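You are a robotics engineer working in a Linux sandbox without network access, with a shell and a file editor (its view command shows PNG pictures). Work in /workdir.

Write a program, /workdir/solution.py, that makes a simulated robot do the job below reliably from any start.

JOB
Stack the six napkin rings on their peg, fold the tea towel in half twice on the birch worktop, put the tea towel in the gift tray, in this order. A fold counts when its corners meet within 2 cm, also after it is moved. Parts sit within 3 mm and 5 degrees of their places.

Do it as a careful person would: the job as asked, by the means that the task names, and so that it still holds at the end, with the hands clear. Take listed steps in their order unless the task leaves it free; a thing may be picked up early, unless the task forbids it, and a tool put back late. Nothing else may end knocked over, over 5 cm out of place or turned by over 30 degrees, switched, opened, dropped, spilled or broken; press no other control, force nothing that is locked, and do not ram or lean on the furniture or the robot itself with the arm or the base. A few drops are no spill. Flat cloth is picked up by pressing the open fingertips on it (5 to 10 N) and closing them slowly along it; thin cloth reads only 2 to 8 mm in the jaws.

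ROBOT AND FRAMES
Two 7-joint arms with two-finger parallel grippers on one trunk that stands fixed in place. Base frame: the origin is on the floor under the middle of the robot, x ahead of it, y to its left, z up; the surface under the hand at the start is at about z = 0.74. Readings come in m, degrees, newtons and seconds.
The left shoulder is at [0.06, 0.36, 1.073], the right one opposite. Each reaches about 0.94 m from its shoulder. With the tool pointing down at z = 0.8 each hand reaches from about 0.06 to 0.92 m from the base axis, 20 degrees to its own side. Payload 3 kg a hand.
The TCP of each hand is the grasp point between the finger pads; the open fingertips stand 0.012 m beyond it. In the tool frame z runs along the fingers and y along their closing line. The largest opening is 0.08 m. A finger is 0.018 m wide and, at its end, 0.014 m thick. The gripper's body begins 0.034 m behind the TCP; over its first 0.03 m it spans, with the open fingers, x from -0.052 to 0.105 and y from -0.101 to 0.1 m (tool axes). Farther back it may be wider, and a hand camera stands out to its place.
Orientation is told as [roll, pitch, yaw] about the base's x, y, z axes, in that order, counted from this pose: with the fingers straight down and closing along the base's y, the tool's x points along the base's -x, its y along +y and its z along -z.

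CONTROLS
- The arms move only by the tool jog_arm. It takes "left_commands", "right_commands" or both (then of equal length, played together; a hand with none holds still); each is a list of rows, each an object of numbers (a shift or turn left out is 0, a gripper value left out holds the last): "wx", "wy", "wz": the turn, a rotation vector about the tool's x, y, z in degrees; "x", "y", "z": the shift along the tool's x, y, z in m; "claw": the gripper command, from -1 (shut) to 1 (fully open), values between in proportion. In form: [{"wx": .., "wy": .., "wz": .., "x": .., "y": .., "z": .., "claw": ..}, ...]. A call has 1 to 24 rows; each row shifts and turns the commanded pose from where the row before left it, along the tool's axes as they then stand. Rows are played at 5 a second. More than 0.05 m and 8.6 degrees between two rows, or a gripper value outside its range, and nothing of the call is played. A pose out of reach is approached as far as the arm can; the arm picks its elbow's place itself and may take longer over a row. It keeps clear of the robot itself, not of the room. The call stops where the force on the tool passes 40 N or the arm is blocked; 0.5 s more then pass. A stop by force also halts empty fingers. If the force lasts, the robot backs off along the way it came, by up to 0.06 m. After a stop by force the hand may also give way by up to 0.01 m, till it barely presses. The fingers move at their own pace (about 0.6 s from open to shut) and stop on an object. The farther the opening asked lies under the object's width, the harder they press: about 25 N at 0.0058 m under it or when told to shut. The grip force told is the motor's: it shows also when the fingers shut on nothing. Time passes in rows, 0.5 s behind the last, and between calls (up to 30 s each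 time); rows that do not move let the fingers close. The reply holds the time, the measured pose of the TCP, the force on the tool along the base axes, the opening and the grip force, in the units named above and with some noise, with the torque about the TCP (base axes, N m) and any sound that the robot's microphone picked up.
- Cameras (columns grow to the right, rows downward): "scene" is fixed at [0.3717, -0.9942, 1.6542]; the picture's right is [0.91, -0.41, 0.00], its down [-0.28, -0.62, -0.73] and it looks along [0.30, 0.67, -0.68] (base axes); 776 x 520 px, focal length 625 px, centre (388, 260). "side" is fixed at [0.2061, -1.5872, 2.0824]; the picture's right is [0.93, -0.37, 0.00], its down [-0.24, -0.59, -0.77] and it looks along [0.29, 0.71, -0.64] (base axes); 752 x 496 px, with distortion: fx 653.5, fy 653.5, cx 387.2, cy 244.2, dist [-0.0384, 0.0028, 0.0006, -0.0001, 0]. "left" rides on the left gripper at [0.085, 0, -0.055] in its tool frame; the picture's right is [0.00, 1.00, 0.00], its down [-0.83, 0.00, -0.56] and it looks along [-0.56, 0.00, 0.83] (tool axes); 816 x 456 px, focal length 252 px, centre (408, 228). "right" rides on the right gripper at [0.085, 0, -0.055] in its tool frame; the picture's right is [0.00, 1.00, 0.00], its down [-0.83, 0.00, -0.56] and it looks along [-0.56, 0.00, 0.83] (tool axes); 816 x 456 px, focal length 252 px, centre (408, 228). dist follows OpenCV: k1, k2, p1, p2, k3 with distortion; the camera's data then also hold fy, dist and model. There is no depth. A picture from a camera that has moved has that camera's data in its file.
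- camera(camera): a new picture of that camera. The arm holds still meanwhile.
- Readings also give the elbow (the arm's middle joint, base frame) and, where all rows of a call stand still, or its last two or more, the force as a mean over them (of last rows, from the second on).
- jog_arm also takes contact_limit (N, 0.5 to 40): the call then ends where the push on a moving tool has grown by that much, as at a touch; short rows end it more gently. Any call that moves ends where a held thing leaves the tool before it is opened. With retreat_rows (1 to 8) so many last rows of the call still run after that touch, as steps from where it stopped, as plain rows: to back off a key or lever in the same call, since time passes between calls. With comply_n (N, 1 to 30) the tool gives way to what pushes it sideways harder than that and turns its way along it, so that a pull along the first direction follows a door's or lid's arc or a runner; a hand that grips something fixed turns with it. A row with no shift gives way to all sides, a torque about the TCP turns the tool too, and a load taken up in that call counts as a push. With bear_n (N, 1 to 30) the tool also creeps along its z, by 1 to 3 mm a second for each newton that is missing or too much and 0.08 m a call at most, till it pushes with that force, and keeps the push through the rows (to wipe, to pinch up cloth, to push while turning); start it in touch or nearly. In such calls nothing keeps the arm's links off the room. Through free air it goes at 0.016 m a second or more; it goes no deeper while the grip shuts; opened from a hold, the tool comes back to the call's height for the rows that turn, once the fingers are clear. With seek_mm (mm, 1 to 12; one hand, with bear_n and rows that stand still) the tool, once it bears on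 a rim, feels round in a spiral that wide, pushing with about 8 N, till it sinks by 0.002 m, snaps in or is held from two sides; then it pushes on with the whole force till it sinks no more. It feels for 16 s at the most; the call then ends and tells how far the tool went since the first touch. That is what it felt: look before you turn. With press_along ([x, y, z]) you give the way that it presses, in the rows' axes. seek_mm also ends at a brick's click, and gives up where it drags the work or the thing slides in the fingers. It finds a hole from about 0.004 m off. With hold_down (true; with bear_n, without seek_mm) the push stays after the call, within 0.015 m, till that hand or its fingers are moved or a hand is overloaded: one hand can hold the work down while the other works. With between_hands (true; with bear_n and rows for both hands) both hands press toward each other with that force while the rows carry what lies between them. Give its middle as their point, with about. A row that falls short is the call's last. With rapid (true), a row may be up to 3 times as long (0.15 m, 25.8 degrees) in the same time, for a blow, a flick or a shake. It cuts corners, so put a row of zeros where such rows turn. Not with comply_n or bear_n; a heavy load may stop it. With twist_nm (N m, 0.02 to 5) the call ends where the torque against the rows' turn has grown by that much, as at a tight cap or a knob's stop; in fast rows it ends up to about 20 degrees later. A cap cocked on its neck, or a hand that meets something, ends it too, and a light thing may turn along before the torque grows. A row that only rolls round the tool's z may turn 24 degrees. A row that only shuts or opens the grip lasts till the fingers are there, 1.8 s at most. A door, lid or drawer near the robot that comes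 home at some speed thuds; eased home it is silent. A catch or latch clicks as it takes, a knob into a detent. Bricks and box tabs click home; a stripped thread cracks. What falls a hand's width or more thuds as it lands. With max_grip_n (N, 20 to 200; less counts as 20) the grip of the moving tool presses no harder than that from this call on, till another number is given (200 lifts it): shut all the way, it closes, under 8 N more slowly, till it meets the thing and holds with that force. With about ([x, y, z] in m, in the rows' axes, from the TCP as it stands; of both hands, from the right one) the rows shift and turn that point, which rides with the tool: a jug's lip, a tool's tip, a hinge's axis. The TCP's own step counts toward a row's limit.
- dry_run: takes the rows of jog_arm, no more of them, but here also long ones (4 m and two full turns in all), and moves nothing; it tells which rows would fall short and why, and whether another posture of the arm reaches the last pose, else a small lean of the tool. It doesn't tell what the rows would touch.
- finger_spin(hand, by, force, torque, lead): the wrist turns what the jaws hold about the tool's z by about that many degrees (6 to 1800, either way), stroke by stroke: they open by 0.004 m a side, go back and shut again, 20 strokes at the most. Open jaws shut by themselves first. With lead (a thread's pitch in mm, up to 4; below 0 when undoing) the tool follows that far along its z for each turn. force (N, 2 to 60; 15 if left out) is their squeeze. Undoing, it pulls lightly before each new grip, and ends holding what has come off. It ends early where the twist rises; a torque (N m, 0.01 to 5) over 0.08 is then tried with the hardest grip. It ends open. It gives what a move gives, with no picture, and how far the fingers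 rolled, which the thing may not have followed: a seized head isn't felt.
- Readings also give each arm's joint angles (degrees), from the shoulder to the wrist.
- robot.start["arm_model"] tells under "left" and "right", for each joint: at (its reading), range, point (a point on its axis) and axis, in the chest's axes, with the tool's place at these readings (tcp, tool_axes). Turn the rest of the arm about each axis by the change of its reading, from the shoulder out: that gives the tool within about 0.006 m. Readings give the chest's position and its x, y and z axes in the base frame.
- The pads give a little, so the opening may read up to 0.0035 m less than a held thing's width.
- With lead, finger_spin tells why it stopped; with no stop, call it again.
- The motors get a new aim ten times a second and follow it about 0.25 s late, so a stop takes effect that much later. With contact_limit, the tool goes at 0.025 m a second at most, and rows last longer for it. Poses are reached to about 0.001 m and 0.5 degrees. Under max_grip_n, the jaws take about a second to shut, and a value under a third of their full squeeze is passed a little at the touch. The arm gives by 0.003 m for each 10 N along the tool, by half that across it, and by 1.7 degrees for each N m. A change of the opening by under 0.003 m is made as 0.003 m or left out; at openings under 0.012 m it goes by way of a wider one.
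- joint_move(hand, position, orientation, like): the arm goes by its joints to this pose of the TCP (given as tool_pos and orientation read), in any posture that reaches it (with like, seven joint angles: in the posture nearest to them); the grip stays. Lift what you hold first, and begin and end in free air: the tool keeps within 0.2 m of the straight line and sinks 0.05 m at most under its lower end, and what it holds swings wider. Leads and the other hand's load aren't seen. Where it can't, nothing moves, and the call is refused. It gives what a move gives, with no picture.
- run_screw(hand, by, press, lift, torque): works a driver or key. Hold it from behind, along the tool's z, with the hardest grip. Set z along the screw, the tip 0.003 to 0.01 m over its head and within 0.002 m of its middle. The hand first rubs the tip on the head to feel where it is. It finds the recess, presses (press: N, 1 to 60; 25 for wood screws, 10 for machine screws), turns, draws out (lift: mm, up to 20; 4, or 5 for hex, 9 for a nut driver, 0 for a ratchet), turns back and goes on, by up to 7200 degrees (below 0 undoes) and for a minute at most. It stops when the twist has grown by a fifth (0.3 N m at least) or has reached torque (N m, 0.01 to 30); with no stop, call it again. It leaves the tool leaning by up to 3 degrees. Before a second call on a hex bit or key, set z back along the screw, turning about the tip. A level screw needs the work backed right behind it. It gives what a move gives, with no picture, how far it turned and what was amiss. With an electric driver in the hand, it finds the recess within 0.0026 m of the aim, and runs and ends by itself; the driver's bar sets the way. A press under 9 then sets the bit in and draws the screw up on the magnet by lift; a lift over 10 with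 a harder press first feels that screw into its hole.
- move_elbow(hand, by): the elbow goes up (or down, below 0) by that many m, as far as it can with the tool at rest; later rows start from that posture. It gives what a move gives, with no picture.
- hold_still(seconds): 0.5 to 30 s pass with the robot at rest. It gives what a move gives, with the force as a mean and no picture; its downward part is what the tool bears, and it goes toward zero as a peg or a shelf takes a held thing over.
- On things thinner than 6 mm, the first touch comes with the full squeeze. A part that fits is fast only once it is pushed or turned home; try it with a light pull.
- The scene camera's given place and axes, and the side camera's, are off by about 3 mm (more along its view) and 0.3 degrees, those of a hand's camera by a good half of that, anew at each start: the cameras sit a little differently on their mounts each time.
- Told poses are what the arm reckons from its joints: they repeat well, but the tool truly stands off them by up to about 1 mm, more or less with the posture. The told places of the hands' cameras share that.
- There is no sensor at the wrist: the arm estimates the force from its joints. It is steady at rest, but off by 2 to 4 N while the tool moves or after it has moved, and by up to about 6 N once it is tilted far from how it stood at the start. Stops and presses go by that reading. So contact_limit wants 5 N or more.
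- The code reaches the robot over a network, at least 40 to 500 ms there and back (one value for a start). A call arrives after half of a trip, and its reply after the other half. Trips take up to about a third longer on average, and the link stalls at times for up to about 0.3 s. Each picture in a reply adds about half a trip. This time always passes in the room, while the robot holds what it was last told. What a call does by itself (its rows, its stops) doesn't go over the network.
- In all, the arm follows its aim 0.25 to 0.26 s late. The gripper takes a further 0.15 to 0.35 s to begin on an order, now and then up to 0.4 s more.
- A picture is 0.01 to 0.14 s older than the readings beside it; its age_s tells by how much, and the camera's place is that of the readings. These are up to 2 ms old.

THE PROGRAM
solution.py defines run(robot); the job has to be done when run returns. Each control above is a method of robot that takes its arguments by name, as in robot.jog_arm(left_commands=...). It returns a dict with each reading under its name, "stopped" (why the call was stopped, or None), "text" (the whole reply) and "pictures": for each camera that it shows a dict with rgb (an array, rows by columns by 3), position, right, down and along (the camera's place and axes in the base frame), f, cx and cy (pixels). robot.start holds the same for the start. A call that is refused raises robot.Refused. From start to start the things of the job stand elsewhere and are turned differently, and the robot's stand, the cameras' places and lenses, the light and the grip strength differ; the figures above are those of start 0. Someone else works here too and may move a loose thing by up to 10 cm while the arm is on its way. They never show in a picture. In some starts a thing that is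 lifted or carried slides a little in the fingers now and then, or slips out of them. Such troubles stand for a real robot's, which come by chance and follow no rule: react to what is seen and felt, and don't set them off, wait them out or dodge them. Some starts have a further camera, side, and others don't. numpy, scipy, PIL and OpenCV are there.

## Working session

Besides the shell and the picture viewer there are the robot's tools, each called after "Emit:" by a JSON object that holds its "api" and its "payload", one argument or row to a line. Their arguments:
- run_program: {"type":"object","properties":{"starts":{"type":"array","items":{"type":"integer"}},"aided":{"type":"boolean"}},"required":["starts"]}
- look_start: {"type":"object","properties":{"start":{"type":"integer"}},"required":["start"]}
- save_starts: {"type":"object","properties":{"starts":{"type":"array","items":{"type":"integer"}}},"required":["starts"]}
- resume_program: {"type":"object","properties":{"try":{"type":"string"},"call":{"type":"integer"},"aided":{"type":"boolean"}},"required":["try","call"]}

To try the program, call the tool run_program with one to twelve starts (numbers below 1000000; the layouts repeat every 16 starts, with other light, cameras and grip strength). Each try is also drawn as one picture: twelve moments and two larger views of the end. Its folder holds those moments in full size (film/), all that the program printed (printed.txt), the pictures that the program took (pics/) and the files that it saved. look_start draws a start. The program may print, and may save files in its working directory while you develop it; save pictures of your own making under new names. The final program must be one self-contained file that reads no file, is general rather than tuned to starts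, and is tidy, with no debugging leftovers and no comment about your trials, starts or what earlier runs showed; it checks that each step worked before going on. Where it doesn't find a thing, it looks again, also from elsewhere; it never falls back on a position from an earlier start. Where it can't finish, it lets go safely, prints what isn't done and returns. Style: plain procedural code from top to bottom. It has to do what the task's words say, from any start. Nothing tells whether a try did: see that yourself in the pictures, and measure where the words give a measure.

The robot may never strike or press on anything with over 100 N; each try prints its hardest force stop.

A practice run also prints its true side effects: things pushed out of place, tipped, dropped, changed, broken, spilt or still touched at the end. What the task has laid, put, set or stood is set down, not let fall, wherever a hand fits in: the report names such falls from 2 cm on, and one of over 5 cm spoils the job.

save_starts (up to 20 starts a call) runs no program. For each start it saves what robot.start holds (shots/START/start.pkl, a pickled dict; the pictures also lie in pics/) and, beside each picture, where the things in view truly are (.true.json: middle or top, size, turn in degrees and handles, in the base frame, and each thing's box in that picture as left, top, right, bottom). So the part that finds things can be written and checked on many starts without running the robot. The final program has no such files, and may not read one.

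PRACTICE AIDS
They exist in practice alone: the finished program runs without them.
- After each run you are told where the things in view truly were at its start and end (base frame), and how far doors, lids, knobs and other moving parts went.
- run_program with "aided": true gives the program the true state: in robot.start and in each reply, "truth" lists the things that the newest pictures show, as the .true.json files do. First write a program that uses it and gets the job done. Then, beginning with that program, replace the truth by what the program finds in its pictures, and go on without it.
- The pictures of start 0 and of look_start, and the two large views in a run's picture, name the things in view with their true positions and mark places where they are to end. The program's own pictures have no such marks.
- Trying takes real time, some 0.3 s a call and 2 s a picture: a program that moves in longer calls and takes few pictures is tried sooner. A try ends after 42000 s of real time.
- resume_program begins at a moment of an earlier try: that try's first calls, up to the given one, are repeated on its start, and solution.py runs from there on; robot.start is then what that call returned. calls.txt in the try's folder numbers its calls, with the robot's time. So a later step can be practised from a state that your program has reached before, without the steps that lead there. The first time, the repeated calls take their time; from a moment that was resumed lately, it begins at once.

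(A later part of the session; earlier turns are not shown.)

View /workdir/view/a.png

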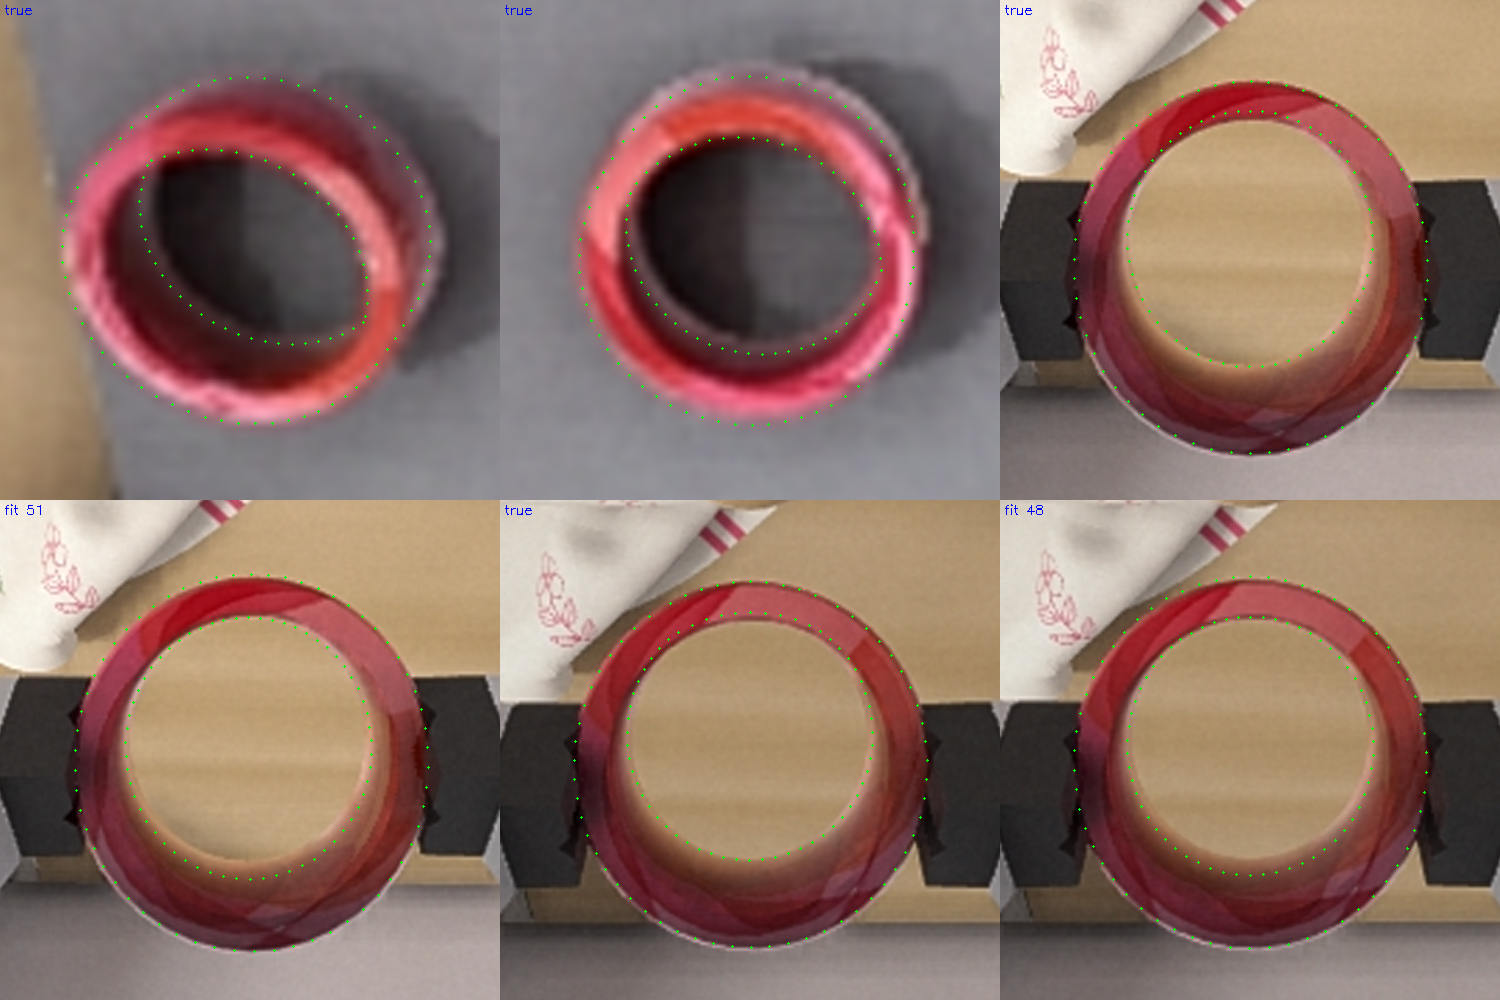

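```bash
cd /workdir && cat build.sh && wc -l src/*.py && cat src/a_head.py src/b_vision.py
```

```text
#!/bin/sh
cd /workdir
cat src/[a-z]_*.py > solution.py
if [ "$1" != final ]; then cat src/dbg.py >> solution.py; fi
if [ -n "$2" ]; then cat $2 >> solution.py; fi
python3 -c "import ast;ast.parse(open('solution.py').read())"; wc -l solution.py
   99 src/a_head.py
  267 src/b_vision.py
   82 src/d_motion.py
   65 src/dbg.py
  223 src/e_rings.py
    8 src/z_run.py
  744 total
"""Stack six napkin rings on their peg, fold the tea towel in half twice, lay it in the gift tray.

Lengths are in metres, angles in degrees, places in the robot's base frame.
"""
import itertools

import cv2
import numpy as np
from scipy import ndimage
from scipy.spatial.transform import Rotation

# ---------------------------------------------------------------- the things and the robot

TOP = 0.74                      # height of the worktop
BOARD_TOP = TOP + 0.009
RING_COUNT = 6
RING_RADIUS, RING_HEIGHT = 0.023, 0.018
PEG_HEIGHT, FOOT_RADIUS, FOOT_HEIGHT, SHAFT_RADIUS = 0.139, 0.038, 0.016, 0.0167
TOWEL_SIZE = np.array([0.336, 0.46])
TRAY_SIZE = np.array([0.30, 0.25])
TRAY_HEIGHT = 0.025

# Turned bodies as circles: radius, height, and +1 on the outside or -1 in the bore.
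RING = np.array([[0.0225, -0.009, 1], [0.0228, 0.0, 1], [0.0225, 0.009, 1],
                 [0.0187, -0.009, -1], [0.0187, 0.009, -1]])
PEG = np.array([[FOOT_RADIUS, 0.0, 1], [FOOT_RADIUS, FOOT_HEIGHT - 0.002, 1]]
               + [[SHAFT_RADIUS, h, 1] for h in np.linspace(0.024, 0.120, 17)]
               + [[0.0160, 0.126, 1], [0.0140, 0.132, 1], [0.0110, 0.136, 1], [0.0060, 0.1385, 1]])

UP = np.array([0.0, 0.0, 1.0])
FINGERS_DOWN = np.diag([-1.0, 1.0, -1.0])
LEFT_SHOULDER = np.array([0.06, 0.36, 1.073])
TIP, PALM = 0.012, 0.034        # fingertips beyond the TCP, gripper body behind it
PALM_ROW = 425                  # below this row a hand camera sees its own palm
PAD_SEEN = np.array([0.04355, 0.0369, 0.0915])      # middle of an open pad in its camera's axes

# The hand as boxes in its own axes (low corner, high corner): body, camera.
HAND_BOXES = np.array([[[-0.052, -0.101, -0.3], [0.036, 0.101, -PALM]],
                       [[0.0, -0.032, -0.3], [0.105, 0.032, -PALM]]])


class GiveUp(Exception):
    """The job cannot be finished."""


# ---------------------------------------------------------------- geometry

def unit(vector):
    return vector / np.linalg.norm(vector, axis=-1, keepdims=True)


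def turn2(angle):
    c, s = np.cos(np.radians(angle)), np.sin(np.radians(angle))
    return np.array([[c, -s], [s, c]])


def swing(source, target):
    """The shortest turn that takes one direction into another."""
    normal = np.cross(source, target)
    angle = np.arctan2(np.linalg.norm(normal), source @ target)
    return Rotation.from_rotvec(normal / max(np.linalg.norm(normal), 1e-12) * angle).as_matrix()


def angle_between(a, b):
    return np.degrees(np.arccos(np.clip(a @ b, -1.0, 1.0)))


def with_height(points, z):
    points = np.asarray(points, float)[..., :2]
    return np.concatenate([points, np.full(points.shape[:-1] + (1,), z)], axis=-1)


def pose(place, yaw=0.0, lean=(0.0, 0.0)):
    """A hand's pose as six numbers: the TCP, the yaw, and how far its top leans toward x and y."""
    return np.array([*place, yaw, *lean], float)


def axes_of(hand_pose):
    yaw, lean_x, lean_y = hand_pose[3:]
    turn = Rotation.from_rotvec([-lean_y, lean_x, 0], degrees=True) * Rotation.from_euler('z', yaw, degrees=True)
    return turn.as_matrix() @ FINGERS_DOWN


def pose_of(place, axes):
    lean = swing(UP, -axes[:, 2])
    upright = lean.T @ axes @ FINGERS_DOWN
    about = Rotation.from_matrix(lean).as_rotvec(degrees=True)
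    return pose(place, np.degrees(np.arctan2(upright[1, 0], upright[0, 0])), (about[1], -about[0]))


def backed_off(hand_pose, distance):
    """The pose drawn back along the fingers."""
    return np.concatenate([hand_pose[:3] - distance * axes_of(hand_pose)[:, 2], hand_pose[3:]])


def at_height(hand_pose, z):
    return np.concatenate([hand_pose[:2], [z], hand_pose[3:]])


# ---------------------------------------------------------------- pictures

def colour_maps(log_rgb, reference):
    """Redness, paleness (bluer than the reference) and lightness, all zero for the reference."""
    r, g, b = np.moveaxis(log_rgb - reference, -1, 0)
    return (r - g) + 0.7 * (b - g), (b - g) - 0.7 * (r - g), g


def make_view(picture):
    """A hand camera's picture with colour maps that are balanced on the birch of the worktop."""
    view = dict(picture)
    log_rgb = np.log(cv2.GaussianBlur(picture['rgb'].astype(np.float32), (0, 0), 0.8) + 8.0)
    palm = np.median(log_rgb[-8:, 200:-200].reshape(-1, 3), axis=0)
    coarse = log_rgb[:PALM_ROW:4, ::4].reshape(-1, 3)
    red, pale, light = colour_maps(coarse, palm)
    birch = (np.abs(red + 0.07) < 0.1) & (pale < -0.16) & (light > -0.3)
    reference = np.median(coarse[birch], axis=0) if birch.sum() > 100 else palm + [0.25, 0.16, -0.06]
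    view['red'], view['pale'], view['light'] = colour_maps(log_rgb, reference.astype(np.float32))
    return view


def mount_error(picture):
    """How far a hand camera sits off its told place, in its own axes, from where it sees the open pads."""
    grey = cv2.GaussianBlur(picture['rgb'].astype(np.float32).max(axis=2), (0, 0), 0.7)
    middle = np.array([picture['cx'], picture['cy']])
    pads = []
    for side in (-1, 1):
        u, v = np.round(middle + picture['f'] * PAD_SEEN[:2] * [side, 1] / PAD_SEEN[2]).astype(int)
        window = grey[v - 55:v + 55, u - 50:u + 50]
        black = np.median(window[45:65, 42:58])
        finger = np.median(grey[v + 25:v + 35, u + side * 38 - 4:u + side * 38 + 4])
        dark = cv2.morphologyEx((window < black + 0.4 * (finger - black)).astype(np.uint8), cv2.MORPH_OPEN,
                                cv2.getStructuringElement(cv2.MORPH_ELLIPSE, (11, 11)))
        labels = ndimage.label(dark)[0]
        blob = ndimage.binary_fill_holes(labels == labels[55, 50])
        if not (dark[55, 50] and 1700 < blob.sum() < 3000):
            return None
        pads.append(np.array(ndimage.center_of_mass(blob))[::-1] + [u - 49.5, v - 54.5] - middle)
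    scale = 2 * PAD_SEEN[0] / (pads[1][0] - pads[0][0])
    return PAD_SEEN * [0, 1, 1] - scale * np.array([*(pads[0] + pads[1]) / 2, picture['f']])


def project(view, points):
    """Pixel places of points; those behind the camera land far outside the picture."""
    rays = np.asarray(points, float) - view['position']
    depth = np.maximum(rays @ view['along'], 1e-4)
    x, y = rays @ view['right'] / depth, rays @ view['down'] / depth
    if 'dist' in view:
        k1, k2, p1, p2, k3 = view['dist']
        r2 = np.minimum(x * x + y * y, 4.0)
        radial = 1 + r2 * (k1 + r2 * (k2 + r2 * k3))
        x, y = (x * radial + 2 * p1 * x * y + p2 * (r2 + 2 * x * x),
                y * radial + 2 * p2 * x * y + p1 * (r2 + 2 * y * y))
    return np.stack([view['cx'] + view['f'] * x, view['cy'] + view.get('fy', view['f']) * y], axis=-1) - 0.5


def sample(image, pixels):
    return ndimage.map_coordinates(image, [pixels[..., 1], pixels[..., 0]], order=1, mode='nearest')


def in_sight(view, pixels):
    """Which pixels lie in the picture and are not hidden by the camera's own hand."""
    u, v = pixels[..., 0], pixels[..., 1]
    aside = np.abs(u - view['cx'])
    pad = 2600 * view['opening'] / 2
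    finger = (v > 288) & (aside > pad - 18 + 0.4 * np.maximum(v - 365, 0)) & (aside < pad + 48 + 1.1 * (v - 288))
    return (u > 2) & (u < view['rgb'].shape[1] - 3) & (v > 2) & (v < PALM_ROW) & ~finger


def plane_grid(low, high, step, z):
    xs, ys = np.arange(low[0], high[0], step), np.arange(low[1], high[1], step)
    return with_height(np.stack(np.meshgrid(xs, ys, indexing='ij'), axis=-1), z)


def top_view(view, grid, *names):
    """The named maps at the places of a grid, and which places the camera sees."""
    pixels = project(view, grid)
    return [sample(view[name], pixels) for name in names] + [in_sight(view, pixels)]


# ---------------------------------------------------------------- fitting turned bodies

def outline(view, centre, axis, circles):
    """Points on a turned body's outline as seen in a view, and points just off the body beside them."""
    frame = swing(UP, axis)
    eye = (view['position'] - centre) @ frame
    angles = np.radians(np.arange(0, 360, 6))
    spokes = np.stack([np.cos(angles), np.sin(angles)], axis=-1)
    points, beside = [], []
    for radius, height, side in circles:
        others = circles[circles[:, 2] == side]
        stretch = (others[:, 1] - eye[2]) / (height - eye[2])
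        crossing = eye[:2] + stretch[:, None, None] * (radius * spokes - eye[:2])
        margin = side * (np.linalg.norm(crossing, axis=-1) - others[:, :1])
        free = spokes[(margin > -1e-6).all(axis=0)]
        points.append(with_height(radius * free, height))
        beside.append(np.stack([with_height(free * side, 0.0), with_height(free[:, ::-1] * [-1, 1], 0.0)], axis=1))
    return np.concatenate(points) @ frame.T, np.concatenate(beside) @ frame.T


def outline_pixels(view, centre, offsets, directions):
    """Pixel places of outline points and the outward normals there."""
    pixels = project(view, centre + offsets)
    outward, along = (project(view, centre + offsets + 1e-4 * directions[:, k]) - pixels for k in (0, 1))
    normals = unit(along[:, ::-1] * [-1, 1] + 1e-12)
    return pixels, normals * np.sign((normals * outward).sum(axis=1, keepdims=True))


def ring_edge(view, inner, outer):
    return np.maximum(np.minimum(sample(view['red'], inner), 0.5) - np.minimum(sample(view['red'], outer), 0.5), 0) / 0.15


def peg_edge(view, inner, outer):
    light = sample(view['light'], inner) - sample(view['light'], outer)
    pale = sample(view['pale'], inner) - sample(view['pale'], outer)
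    return np.hypot(light, 2.0 * np.minimum(pale, 0)) / 0.1


def fit_body(views, circles, edge, centre, axis, slack, tilt_slack, reach):
    """Fit a turned body's outline to the edges in some views.

    The fit starts from centre and axis and is held to them within slack (per axis) and tilt_slack;
    reach is how far off the start may be. Returns centre, axis and the share of the outline found.
    """
    start, start_axis = np.array(centre, float), np.array(axis, float)
    centre, axis, swell = start.copy(), start_axis.copy(), 0.0
    hold = 1.0 / np.array([*slack, *np.radians([tilt_slack] * 2), 0.5])
    found = 0.0
    for shrink in (1.0, 1.0, 0.7, 0.7, 0.5, 0.35, 0.25, 0.2, 0.15, 0.1, 0.1):
        frame = swing(UP, axis)
        rows, gaps, hits = [np.diag(hold)], [hold * [*(start - centre), *(start_axis @ frame[:, :2]), -swell]], []
        for view in views:
            offsets, directions = outline(view, centre, axis, circles)
            pixels, normals = outline_pixels(view, centre, offsets, directions)
            usable = in_sight(view, pixels)
            if usable.sum() < 10:
                continue
            offsets, pixels, normals = offsets[usable], pixels[usable], normals[usable]
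            spread = max(1.2, shrink * reach * view['f'] / ((centre - view['position']) @ view['along']))
            steps = np.linspace(-2.5, 2.5, 51) * spread
            line = pixels[:, None] + (swell + steps)[None, :, None] * normals[:, None]
            strength = edge(view, line - normals[:, None], line + normals[:, None])
            best = np.argmax(strength * np.exp(-0.5 * (steps / (1.5 * spread)) ** 2), axis=1)
            gap, sure = steps[best], np.minimum(strength[np.arange(len(best)), best], 1.0)
            moves = [np.broadcast_to(e, offsets.shape) for e in np.eye(3)]
            moves += [np.cross(np.cross(axis, frame[:, k]), offsets) for k in (0, 1)]
            slopes = [((project(view, centre + offsets + 1e-4 * m) - pixels) * normals).sum(axis=1) / 1e-4 for m in moves]
            weight = 0.5 * sure / np.sqrt(spread * (1 + (gap / (0.6 * spread)) ** 2))
            rows.append(np.stack(slopes + [np.ones(len(gap))], axis=1) * weight[:, None])
            gaps.append(gap * weight)
            hits.append((sure > 0.5) & (np.abs(gap) < 1.5))
        if not hits:
            return centre, axis, 0.0
        step = np.linalg.lstsq(np.concatenate(rows), np.concatenate(gaps), rcond=None)[0]
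        centre, axis, swell = centre + step[:3], unit(axis + frame[:, :2] @ step[3:5]), swell + step[5]
        found = np.concatenate(hits).mean()
    return centre, axis, found


# ---------------------------------------------------------------- finding rings and peg

def peaks(score, grid, spacing, floor, count):
    """The places of the highest local peaks of a score."""
    is_peak = (score == ndimage.maximum_filter(score, spacing)) & (score > floor)
    order = np.argsort(-score[is_peak])[:count]
    return grid[is_peak][order]


def fit_lying_ring(views, place, axes, reach=0.003):
    """The best fit of a ring near a place on the worktop, tried from several first tilts."""
    fits = [fit_body(views, RING, ring_edge, with_height(place, TOP + 0.017), axis, (0.02, 0.02, 0.003), 25, reach)
            for axis in axes]
    return max(fits, key=lambda fit: fit[2])


def find_rings(views, low, high):
    """Centre, axis and quality of the rings that lie between two corners, the surest first."""
    step = 0.002
    grid = plane_grid(low, high, step, TOP + 0.018)
    radius = np.hypot(*np.mgrid[-19:20, -19:20]) * step
    band, around = (radius > 0.016) & (radius < 0.025), (radius > 0.031) & (radius < 0.038)
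    score = np.zeros(grid.shape[:2])
    for view in views:
        red, seen = top_view(view, grid, 'red')
        red = np.clip(red / 0.45, 0, 1) * seen
        score = np.maximum(score, cv2.filter2D(red, -1, band / band.sum() - 0.7 * around / around.sum()))
    tilts = [UP] + [unit(np.array([x, y, 2.7])) for x, y in ((1, 0), (-1, 0), (0, 1), (0, -1))]
    fits = [fit_lying_ring(views, place, tilts) for place in peaks(score, grid, 15, 0.3, 12)]
    rings = []
    for ring in sorted(fits, key=lambda fit: -fit[2]):
        if ring[2] > 0.5 and all(np.linalg.norm(ring[0] - other[0]) > 0.03 for other in rings):
            rings.append(ring)
    return rings


def fit_held_ring(view, centre, axis, hand_axes):
    """The ring between the fingers; if it is not where it is expected, where it may have slid to."""
    best = fit_body([view], RING, ring_edge, centre, axis, (0.005, 0.005, 0.005), 15, 0.002)
    for ahead, aside, tilt in itertools.product((0.0, 0.007), (0.0, -0.007, 0.007), (0, -25, 25)):
        if best[2] > 0.8:
            break
        turn = Rotation.from_rotvec(tilt * hand_axes[:, 1], degrees=True)
        fit = fit_body([view], RING, ring_edge, centre + hand_axes @ [aside, 0, ahead], turn.apply(axis),
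                       (0.005, 0.005, 0.005), 15, 0.002)
        best = max(best, fit, key=lambda one: one[2])
    return best


def peg_places(view, low, high, stacked):
    """Places between two corners at which the peg's outline matches the picture, the best first."""
    grid = plane_grid(low, high, 0.003, BOARD_TOP)
    toward = unit(view['position'][:2] - grid[..., :2])
    across = toward[..., ::-1] * [-1, 1]
    spots = [(FOOT_RADIUS, 0.0, a) for a in (-60, -30, 0, 30, 60)] + [(FOOT_RADIUS, 0.012, a) for a in (-120, -90, 90, 120)]
    spots += [(SHAFT_RADIUS, h, a) for h in (0.07, 0.085, 0.1, 0.112, 0.124) for a in (-90, 90)
              if h > FOOT_HEIGHT + stacked * RING_HEIGHT] + [(0.0125, 0.134, a) for a in (140, 180, 220)]
    score = np.zeros(grid.shape[:2])
    for radius, height, angle in spots:
        spoke = with_height(np.cos(np.radians(angle)) * toward + np.sin(np.radians(angle)) * across, 0.0)
        inner, outer = (project(view, grid + (radius + d) * spoke + height * UP) for d in (-0.003, 0.003))
        wooden = (sample(view['pale'], inner) < 0.12) & (sample(view['red'], inner) < 0.2)
        score += np.minimum(peg_edge(view, inner, outer) / 1.5, 1.0) * wooden * in_sight(view, inner)
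    return peaks(score / len(spots), grid, 9, 0.3, 4)


def fit_peg(views, foot, axis, stacked, reach):
    """Foot, axis and quality of the peg with some rings already on it."""
    bare = (PEG[:, 0] == FOOT_RADIUS) | (PEG[:, 1] > FOOT_HEIGHT + stacked * RING_HEIGHT)
    return fit_body(views, PEG[bare], peg_edge, foot, axis, (0.02, 0.02, 0.0015), 1.5, reach)


def find_peg(views, low, high, stacked):
    """Foot and axis of the peg, or None."""
    fits = [fit_peg(views, place, UP, stacked, 0.003) for view in views for place in peg_places(view, low, high, stacked)]
    best = max(fits, key=lambda fit: fit[2], default=None)
    return best[:2] if best and best[2] > 0.7 else None


def count_stacked(view, peg):
    """How many rings sit on the peg: the levels, from the foot up, at which the shaft is hidden by red."""
    foot, axis = peg
    toward = unit(view['position'][:2] - foot[:2])
    spokes = with_height([turn2(angle) @ toward for angle in range(-60, 61, 10)], 0.0)
    for level in range(RING_COUNT):
        heights = FOOT_HEIGHT + RING_HEIGHT * (level + np.array([0.45, 0.6, 0.75]))
        pixels = project(view, foot + SHAFT_RADIUS * spokes + heights[:, None, None] * axis)
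        if np.mean(sample(view['red'], pixels) > 0.2) < 0.5:
            return level
    return RING_COUNT


def worktop_limits(views):
    """The x of the worktop's near edge and the y of its left edge, behind which the wall stands."""
    grid = plane_grid((0.1, -0.1), (0.8, 0.95), 0.005, TOP)
    votes, looks = np.zeros(grid.shape[:2]), np.zeros(grid.shape[:2])
    for view in views:
        red, pale, light, seen = top_view(view, grid, 'red', 'pale', 'light')
        votes += seen & (np.abs(red) < 0.08) & (pale < 0.12) & (light > -0.55)
        looks += seen
    labels = ndimage.label(ndimage.binary_opening(votes > 0.5 * looks, iterations=2))[0]
    birch = labels == 1 + np.argmax(np.bincount(labels.ravel(), minlength=2)[1:])
    rows, columns = np.flatnonzero(birch.sum(axis=1) > 25), np.flatnonzero(birch.sum(axis=0) > 25)
    if not len(rows) or not len(columns):
        return None
    return grid[rows[0], 0, 0], grid[0, columns[-1], 1]
```

```bash
cd /workdir && cat src/d_motion.py src/e_rings.py src/z_run.py src/dbg.py
```

```text
# ---------------------------------------------------------------- moving and looking

def hand_pose(cell, hand):
    now = cell['now']
    turn = Rotation.from_euler('xyz', now[hand + '_orientation'], degrees=True)
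    return pose_of(now[hand + '_tool_pos'], turn.as_matrix() @ FINGERS_DOWN)


def opening(cell, hand):
    return cell['now'][hand + '_width']


def claw_for(width):
    return float(np.clip(width / 0.04 - 1, -1, 1))


def row_between(a, b):
    """The row that takes a hand from one pose to the next."""
    axes = axes_of(a)
    shift = (b[:3] - a[:3]) @ axes
    turn = Rotation.from_matrix(axes.T @ axes_of(b)).as_rotvec(degrees=True)
    return dict(zip(('x', 'y', 'z', 'wx', 'wy', 'wz'), map(float, [*shift, *turn])))


def play(cell, rows, **limits):
    """Play rows for one hand or both; returns why they were stopped, or None."""
    for first in range(0, len(next(iter(rows.values()))), 24):
        part = {hand + '_commands': own[first:first + 24] for hand, own in rows.items()}
        cell['now'] = cell['robot'].jog_arm(**part, **limits)
        if cell['now']['stopped']:
            return cell['now']['stopped']
    return None


def move(cell, paths, step=0.04, width=None, **limits):
    """Move one hand or both through lists of poses of equal length; returns whether they arrived."""
    ways = np.array([[hand_pose(cell, hand), *path] for hand, path in paths.items()])
    rows = {hand: [] for hand in paths}
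    for begin, end in zip(ways[:, :-1].swapaxes(0, 1), ways[:, 1:].swapaxes(0, 1)):
        change = np.linalg.norm((end - begin).reshape(-1, 2, 3), axis=2) / [step, 8.0]
        poses = np.linspace(begin, end, int(change.max()) + 2, axis=1)
        for hand, own in zip(paths, poses):
            rows[hand] += [row_between(a, b) for a, b in zip(own[:-1], own[1:])]
    if width is not None:
        for own in rows.values():
            own[0]['claw'] = claw_for(width)
    stopped = play(cell, rows, **limits)
    return not stopped and all(np.linalg.norm(hand_pose(cell, hand)[:3] - path[-1][:3]) < 0.008
                               for hand, path in paths.items())


def travel(cell, paths, **options):
    """A move through free air that has to arrive."""
    if not move(cell, paths, **options):
        if not move(cell, {hand: path[-1:] for hand, path in paths.items()}, **options):
            raise GiveUp('a hand cannot get to its place (%s)' % cell['now']['stopped'])


def in_reach(cell, hand, path):
    way = [hand_pose(cell, hand), *path]
    rows = [row_between(a, b) for a, b in zip(way[:-1], way[1:])]
    return 'fall short' not in cell['robot'].dry_run(**{hand + '_commands': rows})['text']


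def set_opening(cell, hands, width):
    return play(cell, {hand: [{'claw': claw_for(width)}] for hand in hands})


def look(cell, hand):
    """A new view from a hand's camera, whose place is corrected by where it sees its own open fingers."""
    picture = cell['robot'].camera(camera=hand)['pictures'][hand]
    errors = cell['mount'][hand]
    if opening(cell, hand) > 0.0795:
        error = mount_error(picture)
        errors += [] if error is None else [error]
    view = make_view(picture)
    view['opening'] = opening(cell, hand)
    if errors:
        view['position'] = view['position'] + np.median(errors, axis=0) @ [view['right'], view['down'], view['along']]
    return view


# ---------------------------------------------------------------- stacking the rings

TRAVEL_HEIGHT = BOARD_TOP + PEG_HEIGHT + 0.06
RING_OPENING = 0.064
RING_AREA = (0.22, 0.0), (0.82, 0.7)
SURVEY_POSES = [pose((0.38, 0.38, 1.0), lean=(8, 0)), pose((0.53, 0.3, 1.0)),
                pose((0.66, 0.36, 1.0)), pose((0.48, 0.14, 1.0), lean=(8, 0))]


def rise(cell, hand, height):
    """Draw a hand back along its fingers until it is at least that high."""
    now = hand_pose(cell, hand)
    if now[2] < height - 0.005:
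        travel(cell, {hand: [backed_off(now, (height - now[2]) / -axes_of(now)[2, 2])]})


def survey_rings(cell):
    """Find the peg, count the rings on it and find the loose ones; look from more places if some are missing."""
    rise(cell, 'left', TRAVEL_HEIGHT)
    views = cell['ring views'] = []
    for place in SURVEY_POSES:
        travel(cell, {'left': [place]}, width=0.08)
        views.append(look(cell, 'left'))
        if len(views) < 2:
            continue
        cell['edges'] = cell['edges'] or worktop_limits(views)
        cell['peg'] = find_peg(views, *RING_AREA, cell['stacked'])
        if cell['peg'] is None or cell['edges'] is None:
            continue
        foot = cell['peg'][0]
        cell['stacked'] = count_stacked(max(views[:2], key=lambda view: np.linalg.norm(view['position'] - foot)), cell['peg'])
        loose = [ring for ring in find_rings(views, *RING_AREA) if np.linalg.norm((ring[0] - foot)[:2]) > 0.04]
        cell['rings'] = loose[:RING_COUNT - cell['stacked']]
        if len(cell['rings']) + cell['stacked'] == RING_COUNT and all(ring[2] > 0.65 for ring in cell['rings']):
            return
    if cell['peg'] is None or cell['edges'] is None:
        raise GiveUp('the peg on the worktop was not found')
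    if not cell['rings']:
        raise GiveUp('%d of the rings were not found' % (RING_COUNT - cell['stacked']))


def box_distance(points, boxes):
    """The distance of each point from the nearest of some boxes, below zero inside one."""
    beyond = np.maximum(boxes[:, None, 0] - points, points - boxes[:, None, 1])
    return (np.linalg.norm(np.maximum(beyond, 0), axis=2) + np.minimum(beyond.max(axis=2), 0)).min(axis=0)


def ring_grasps(cell, ring, like=None):
    """Poses for gripping a ring with the pads flat on its sides, the roomiest and easiest first."""
    centre, axis = ring[:2]
    foot, peg_axis = cell['peg']
    spokes = with_height([turn2(angle)[0] for angle in range(0, 360, 15)], 0.0)
    heights = np.arange(0.02, PEG_HEIGHT - 0.01, 0.01)
    shaft = foot + heights[:, None] * peg_axis
    girth = np.where(heights < FOOT_HEIGHT + RING_HEIGHT * cell['stacked'] + 0.01, RING_RADIUS + 0.002, SHAFT_RADIUS)
    rims = [foot + FOOT_RADIUS * spokes + FOOT_HEIGHT * UP]
    rims += [other[0] + RING_RADIUS * spokes @ swing(UP, other[1]).T + 0.009 * other[1]
             for other in cell['rings'] if other is not ring]
    rims = np.concatenate(rims)
    inner, outer = RING_OPENING / 2, RING_OPENING / 2 + 0.018
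    boxes = np.concatenate([HAND_BOXES, [[[-0.01, inner, -0.3], [0.01, outer, TIP]],
                                         [[-0.01, -outer, -0.3], [0.01, -inner, TIP]]]])
    corners = np.array([[box[i, 0], box[j, 1], box[1, 2]] for box in boxes for i in (0, 1) for j in (0, 1)])
    bearing = np.degrees(np.arctan2(*(centre - LEFT_SHOULDER)[1::-1]))
    ranked = []
    for yaw, pitch in itertools.product(range(-150, 101, 10), range(-45, 46, 5)):
        axes = swing(UP, axis) @ Rotation.from_euler('yz', [pitch, yaw], degrees=True).as_matrix() @ FINGERS_DOWN
        along = axes[:, 2]
        tips = corners[8:] * [0.9, 0.9, 1] @ axes.T
        shy = max((-0.0065 - (tips @ axis).min()) / -(along @ axis), (TOP + 0.005 - centre[2] - tips[:, 2].min()) / -along[2])
        place = centre - min(shy, 0.011) * along
        hand_up = -along
        outward = unit(place - LEFT_SHOULDER - ((place - LEFT_SHOULDER) @ UP) * UP)
        wrists = place + np.array([[0.207], [0.26], [0.32]]) * hand_up - 0.088 * unit(outward - (outward @ hand_up) * hand_up)
        wanting = [0.014 - (box_distance((shaft - place) @ axes, boxes) - girth).min(),
                   0.007 - box_distance((rims - place) @ axes, boxes).min(),
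                   BOARD_TOP + 0.008 - (place[2] + corners[:8] @ axes[2]).min(),
                   0.224 - np.linalg.norm(wrists - LEFT_SHOULDER, axis=1).min(),
                   max((place + 0.3 * hand_up)[1] + 0.09, (place[1] + corners @ axes[1]).max() + 0.015) - cell['edges'][1]]
        cost = 2000 * np.maximum(wanting, 0).sum() + 0.12 * abs(pitch) + 0.02 * abs(yaw) + max(yaw - bearing - 100, 0)
        cost += 0.25 * abs(np.degrees(np.arcsin(axes[2, 1]))) + 0.05 * angle_between(hand_up, UP)
        grasp = pose_of(place, axes)
        if like is not None:
            cost += 0.06 * np.linalg.norm(grasp[3:] - like[3:])
        ranked.append((cost, grasp))
    return [grasp for cost, grasp in sorted(ranked, key=lambda pair: pair[0])]


def entry_for(grasp):
    return backed_off(grasp, (TRAVEL_HEIGHT - grasp[2]) / -axes_of(grasp)[2, 2])


def pick_ring(cell, ring):
    """Look at a ring from close by and lift it; returns its centre and axis in the hand, or None."""
    grasps = ring_grasps(cell, ring)
    grasp = next((one for one in grasps[:8] if in_reach(cell, 'left', [entry_for(one), one])), grasps[0])
    path = [entry_for(grasp), backed_off(grasp, 0.065)]
    for _ in range(3):
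        if not move(cell, {'left': path}, width=RING_OPENING):
            return None
        view = look(cell, 'left')
        seen = fit_lying_ring([view], ring[0], [ring[1], UP], 0.004)
        if seen[2] < 0.65:
            return None
        if np.linalg.norm(seen[0] - ring[0]) < 0.004:
            seen = fit_lying_ring([view, view] + cell['ring views'], seen[0], [seen[1]], 0.002)
        cell['rings'] = [seen if other is ring else other for other in cell['rings']]
        ring, before = seen, grasp
        grasp = ring_grasps(cell, ring, like=before)[0]
        if np.linalg.norm(grasp[:3] - before[:3]) < 0.007 and np.linalg.norm(grasp[3:] - before[3:]) < 13:
            break
        path = [entry_for(before), entry_for(grasp), backed_off(grasp, 0.065)]
    move(cell, {'left': [backed_off(grasp, 0.05), backed_off(grasp, 0.02)]}, step=0.02)
    move(cell, {'left': [grasp]}, step=0.01, contact_limit=8)
    reached = hand_pose(cell, 'left')
    if np.linalg.norm(reached[:3] - grasp[:3]) > 0.007:
        return None
    set_opening(cell, ['left'], 0.0)
    if abs(opening(cell, 'left') - 0.045) > 0.004:
        set_opening(cell, ['left'], RING_OPENING)
        return None
    cell['rings'] = [other for other in cell['rings'] if other is not ring]
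    move(cell, {'left': [backed_off(grasp, 0.02), entry_for(grasp)]}, step=0.03)
    return (ring[0] - reached[:3]) @ axes_of(reached) * [1, 0, 1], ring[1] @ axes_of(reached)


def holds_ring(cell):
    return opening(cell, 'left') > 0.035


def look_in_hand(cell, held):
    """A view, and the ring's centre and axis in the hand as it shows them (None if it does not)."""
    view, now = look(cell, 'left'), hand_pose(cell, 'left')
    axes = axes_of(now)
    centre, axis, quality = fit_held_ring(view, now[:3] + axes @ held[0], axes @ held[1], axes)
    return view, ((centre - now[:3]) @ axes, axis @ axes) if quality > 0.6 else None


def over_peg(cell):
    """The upright pose from which the left camera sees the whole peg past a held ring."""
    return pose(with_height(cell['peg'][0] + [0.015, 0, 0], TRAVEL_HEIGHT + 0.005))


def check_peg(cell, view):
    """Measure the peg anew; returns False if it is no longer where it was."""
    foot, axis, quality = fit_peg([view], *cell['peg'], cell['stacked'], 0.003)
    if quality > 0.7:
        cell['peg'] = foot, axis
        return True
    cell['peg'] = find_peg([view], *RING_AREA, cell['stacked']) or cell['peg']
    return False


def threading_pose(cell, held, height):
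    """The pose that holds the ring on the peg's axis with its middle that high above the peg's foot."""
    foot, axis = cell['peg']
    axes = swing(FINGERS_DOWN @ held[1], axis) @ FINGERS_DOWN
    return pose_of(foot + height * axis - axes @ held[0], axes)


def thread_ring(cell, held):
    """Bring the held ring over the peg, lower it as far as the hand can follow, and let it go there."""
    above = PEG_HEIGHT + RING_HEIGHT / 2 + 0.008
    for attempt in range(6):
        if not holds_ring(cell):
            return
        rise(cell, 'left', TRAVEL_HEIGHT)
        move(cell, {'left': [over_peg(cell) - pose((0.04 * (attempt % 3 == 2), 0, 0))]}, step=0.035)
        if not holds_ring(cell):
            return
        view, seen = look_in_hand(cell, held)
        held = seen or held
        if not check_peg(cell, view):
            continue
        ready = threading_pose(cell, held, above)
        move(cell, {'left': [threading_pose(cell, held, above + 0.025), ready]}, step=0.02)
        if not holds_ring(cell):
            return
        view, seen = look_in_hand(cell, held)
        held = seen or held
        foot, _, quality = fit_peg([view], *cell['peg'], cell['stacked'], 0.002)
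        better = threading_pose(cell, held, above)
        if quality < 0.4 or np.linalg.norm(foot - cell['peg'][0]) > 0.005 or np.linalg.norm(better[:3] - ready[:3]) > 0.006:
            continue
        slant = -axes_of(better)[:, 2] @ cell['peg'][1]
        palm_stop = PEG_HEIGHT - SHAFT_RADIUS - (PALM + held[0][2] - SHAFT_RADIUS - 0.004) / slant
        seat = FOOT_HEIGHT + RING_HEIGHT * (cell['stacked'] + 0.5) + 0.001
        lowest = threading_pose(cell, held, max(palm_stop, seat))
        move(cell, {'left': [better, lowest]}, step=0.008, contact_limit=6)
        now = hand_pose(cell, 'left')
        threaded = (now[:3] + axes_of(now) @ held[0] - cell['peg'][0]) @ cell['peg'][1] < PEG_HEIGHT - 0.01
        if threaded:
            set_opening(cell, ['left'], RING_OPENING)
        move(cell, {'left': [threading_pose(cell, held, above + 0.02)]}, step=0.025)
        if threaded:
            return
    raise GiveUp('a ring does not go on the peg')


def stack_rings(cell):
    for _ in range(RING_COUNT + 10):
        if not cell['rings']:
            survey_rings(cell)
        if cell['stacked'] == RING_COUNT:
            return
        ring = min(cell['rings'], key=lambda one: np.linalg.norm(one[0] - cell['peg'][0]))
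        held = pick_ring(cell, ring)
        if held is None:
            cell['rings'] = []
            continue
        thread_ring(cell, held)
        rise(cell, 'left', TRAVEL_HEIGHT - 0.03)
        travel(cell, {'left': [over_peg(cell) - pose((0.06, 0, 0))]}, width=0.08)
        view = look(cell, 'left')
        cell['stacked'] += 1
        if not check_peg(cell, view) or count_stacked(view, cell['peg']) != cell['stacked']:
            cell['rings'] = []
        elif cell['stacked'] == RING_COUNT:
            return
        cell['stacked'] = min(cell['stacked'], RING_COUNT)
    raise GiveUp('the rings could not all be stacked')


def run(robot):
    cell = {'robot': robot, 'now': robot.start, 'mount': {'left': [], 'right': []},
            'edges': None, 'peg': None, 'stacked': 0, 'rings': []}
    try:
        travel(cell, {'right': [pose((0.48, -0.3, 1.05))], 'left': [SURVEY_POSES[0]]})
        stack_rings(cell)
    except GiveUp as trouble:
        print('Not finished:', trouble)


# ======== debug layer (development only)
import pickle, time, traceback
DBG = {'log': [], 'truth': None, 'n': 0}
np.set_printoptions(suppress=True, precision=4, linewidth=200)
class Proxy:
    def __init__(self, robot):
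        self.r = robot; self.start = robot.start; self.Refused = robot.Refused
        DBG['truth'] = robot.start.get('truth'); DBG['last'] = robot.start
    def __getattr__(self, name):
        f = getattr(self.r, name)
        def g(**kw):
            r = f(**kw); DBG['n'] += 1
            if r.get('truth'): DBG['truth'] = r['truth']
            if 'left_tool_pos' in r: DBG['last'] = r
            DBG['log'].append((DBG['n'], name, {k: v for k, v in kw.items() if 'commands' not in k}, {k: v for k, v in r.items() if k not in ('pictures',)}))
            if r.get('stopped'): say('STOP', name, {k: v for k, v in kw.items() if 'commands' not in k}, r['stopped'], r.get('left_tool_pos'), r.get('left_force'), r.get('right_tool_pos'), r.get('right_force'))
            if 'sound' in r.get('text', ''): say('SOUND', [l for l in r['text'].splitlines() if 'sound' in l])
            return r
        return g
def say(*a):
    with open('dbg.txt', 'a') as f: print('[%d t=%.0f]' % (DBG['n'], DBG['last']['t']), *a, file=f)
def truth(name): return [t for t in (DBG['truth'] or []) if t['name'] == name]
def wrap(name, after=None, before=None):
    f = globals().get(name)
    if f is None: return
    def g(*a, **k):
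        if before: before(*a, **k)
        r = f(*a, **k)
        if after: after(r, *a, **k)
        return r
    globals()[name] = g
def mm(v): return np.round(np.asarray(v) * 1000, 1).tolist()
def ring_txt(ring):
    T = truth('napkin ring'); s = '%s tilt %.0f q%.2f' % (np.round(ring[0], 3), angle_between(ring[1], UP), ring[2] if len(ring) > 2 else 0)
    if T:
        t = min(T, key=lambda t: np.linalg.norm(ring[0] - t['centre'])); s += ' err %s true tilt %s' % (mm(ring[0] - t['centre']), t['tilt'])
    return s
def peg_txt(peg):
    if peg is None: return 'None'
    T = truth('wooden peg'); s = '%s tilt %.1f' % (np.round(peg[0], 4), angle_between(peg[1], UP))
    if T: s += ' err %s true tilt %s' % (mm(peg[0] + peg[1] * .0695 - T[0]['centre']), T[0]['tilt'])
    return s
def _survey(r, cell):
    say('survey', len(cell['ring views']), 'views; edges', cell['edges'], 'stacked', cell['stacked'], 'peg', peg_txt(cell['peg']), 'mount', [mm(e) for e in cell['mount']['left'][-2:]])
    for g in cell['rings']: say('    ', ring_txt(g))
wrap('survey_rings', _survey)
wrap('ring_grasps', lambda r, cell, ring, like=None: say('grasp', ring_txt(ring), '->', np.round(r[0], 3)))
wrap('pick_ring', lambda r, cell, ring: say('picked', None if r is None else (mm(r[0]), np.round(r[1], 2)), 'w', opening(cell, 'left'), 'elbow', cell['now']['left_elbow']))
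def _inhand(r, cell, held):
    now = hand_pose(cell, 'left'); A = axes_of(now)
    say('in hand', None if r[1] is None else (mm(r[1][0]), np.round(r[1][1], 2), ring_txt((now[:3] + A @ r[1][0], A @ r[1][1]))))
wrap('look_in_hand', _inhand)
wrap('fit_peg', lambda r, views, foot, axis, stacked, reach: DBG.__setitem__('pegq', r[2]) or (reach < .0025 and say('   low peg', peg_txt(r), 'q%.2f' % r[2])))
wrap('check_peg', lambda r, cell, view: say('peg', r, peg_txt(cell['peg']), 'q%.2f' % DBG['pegq']))
wrap('count_stacked', lambda r, view, peg: say('count', r))
_run = run
def run(robot):
    t0 = time.time()
    try: _run(Proxy(robot))
    except Exception:
        say(traceback.format_exc()); print(traceback.format_exc()[-600:])
    finally:
        say('end, real time', time.time() - t0); pickle.dump(DBG['log'], open('log.pkl', 'wb'))
```

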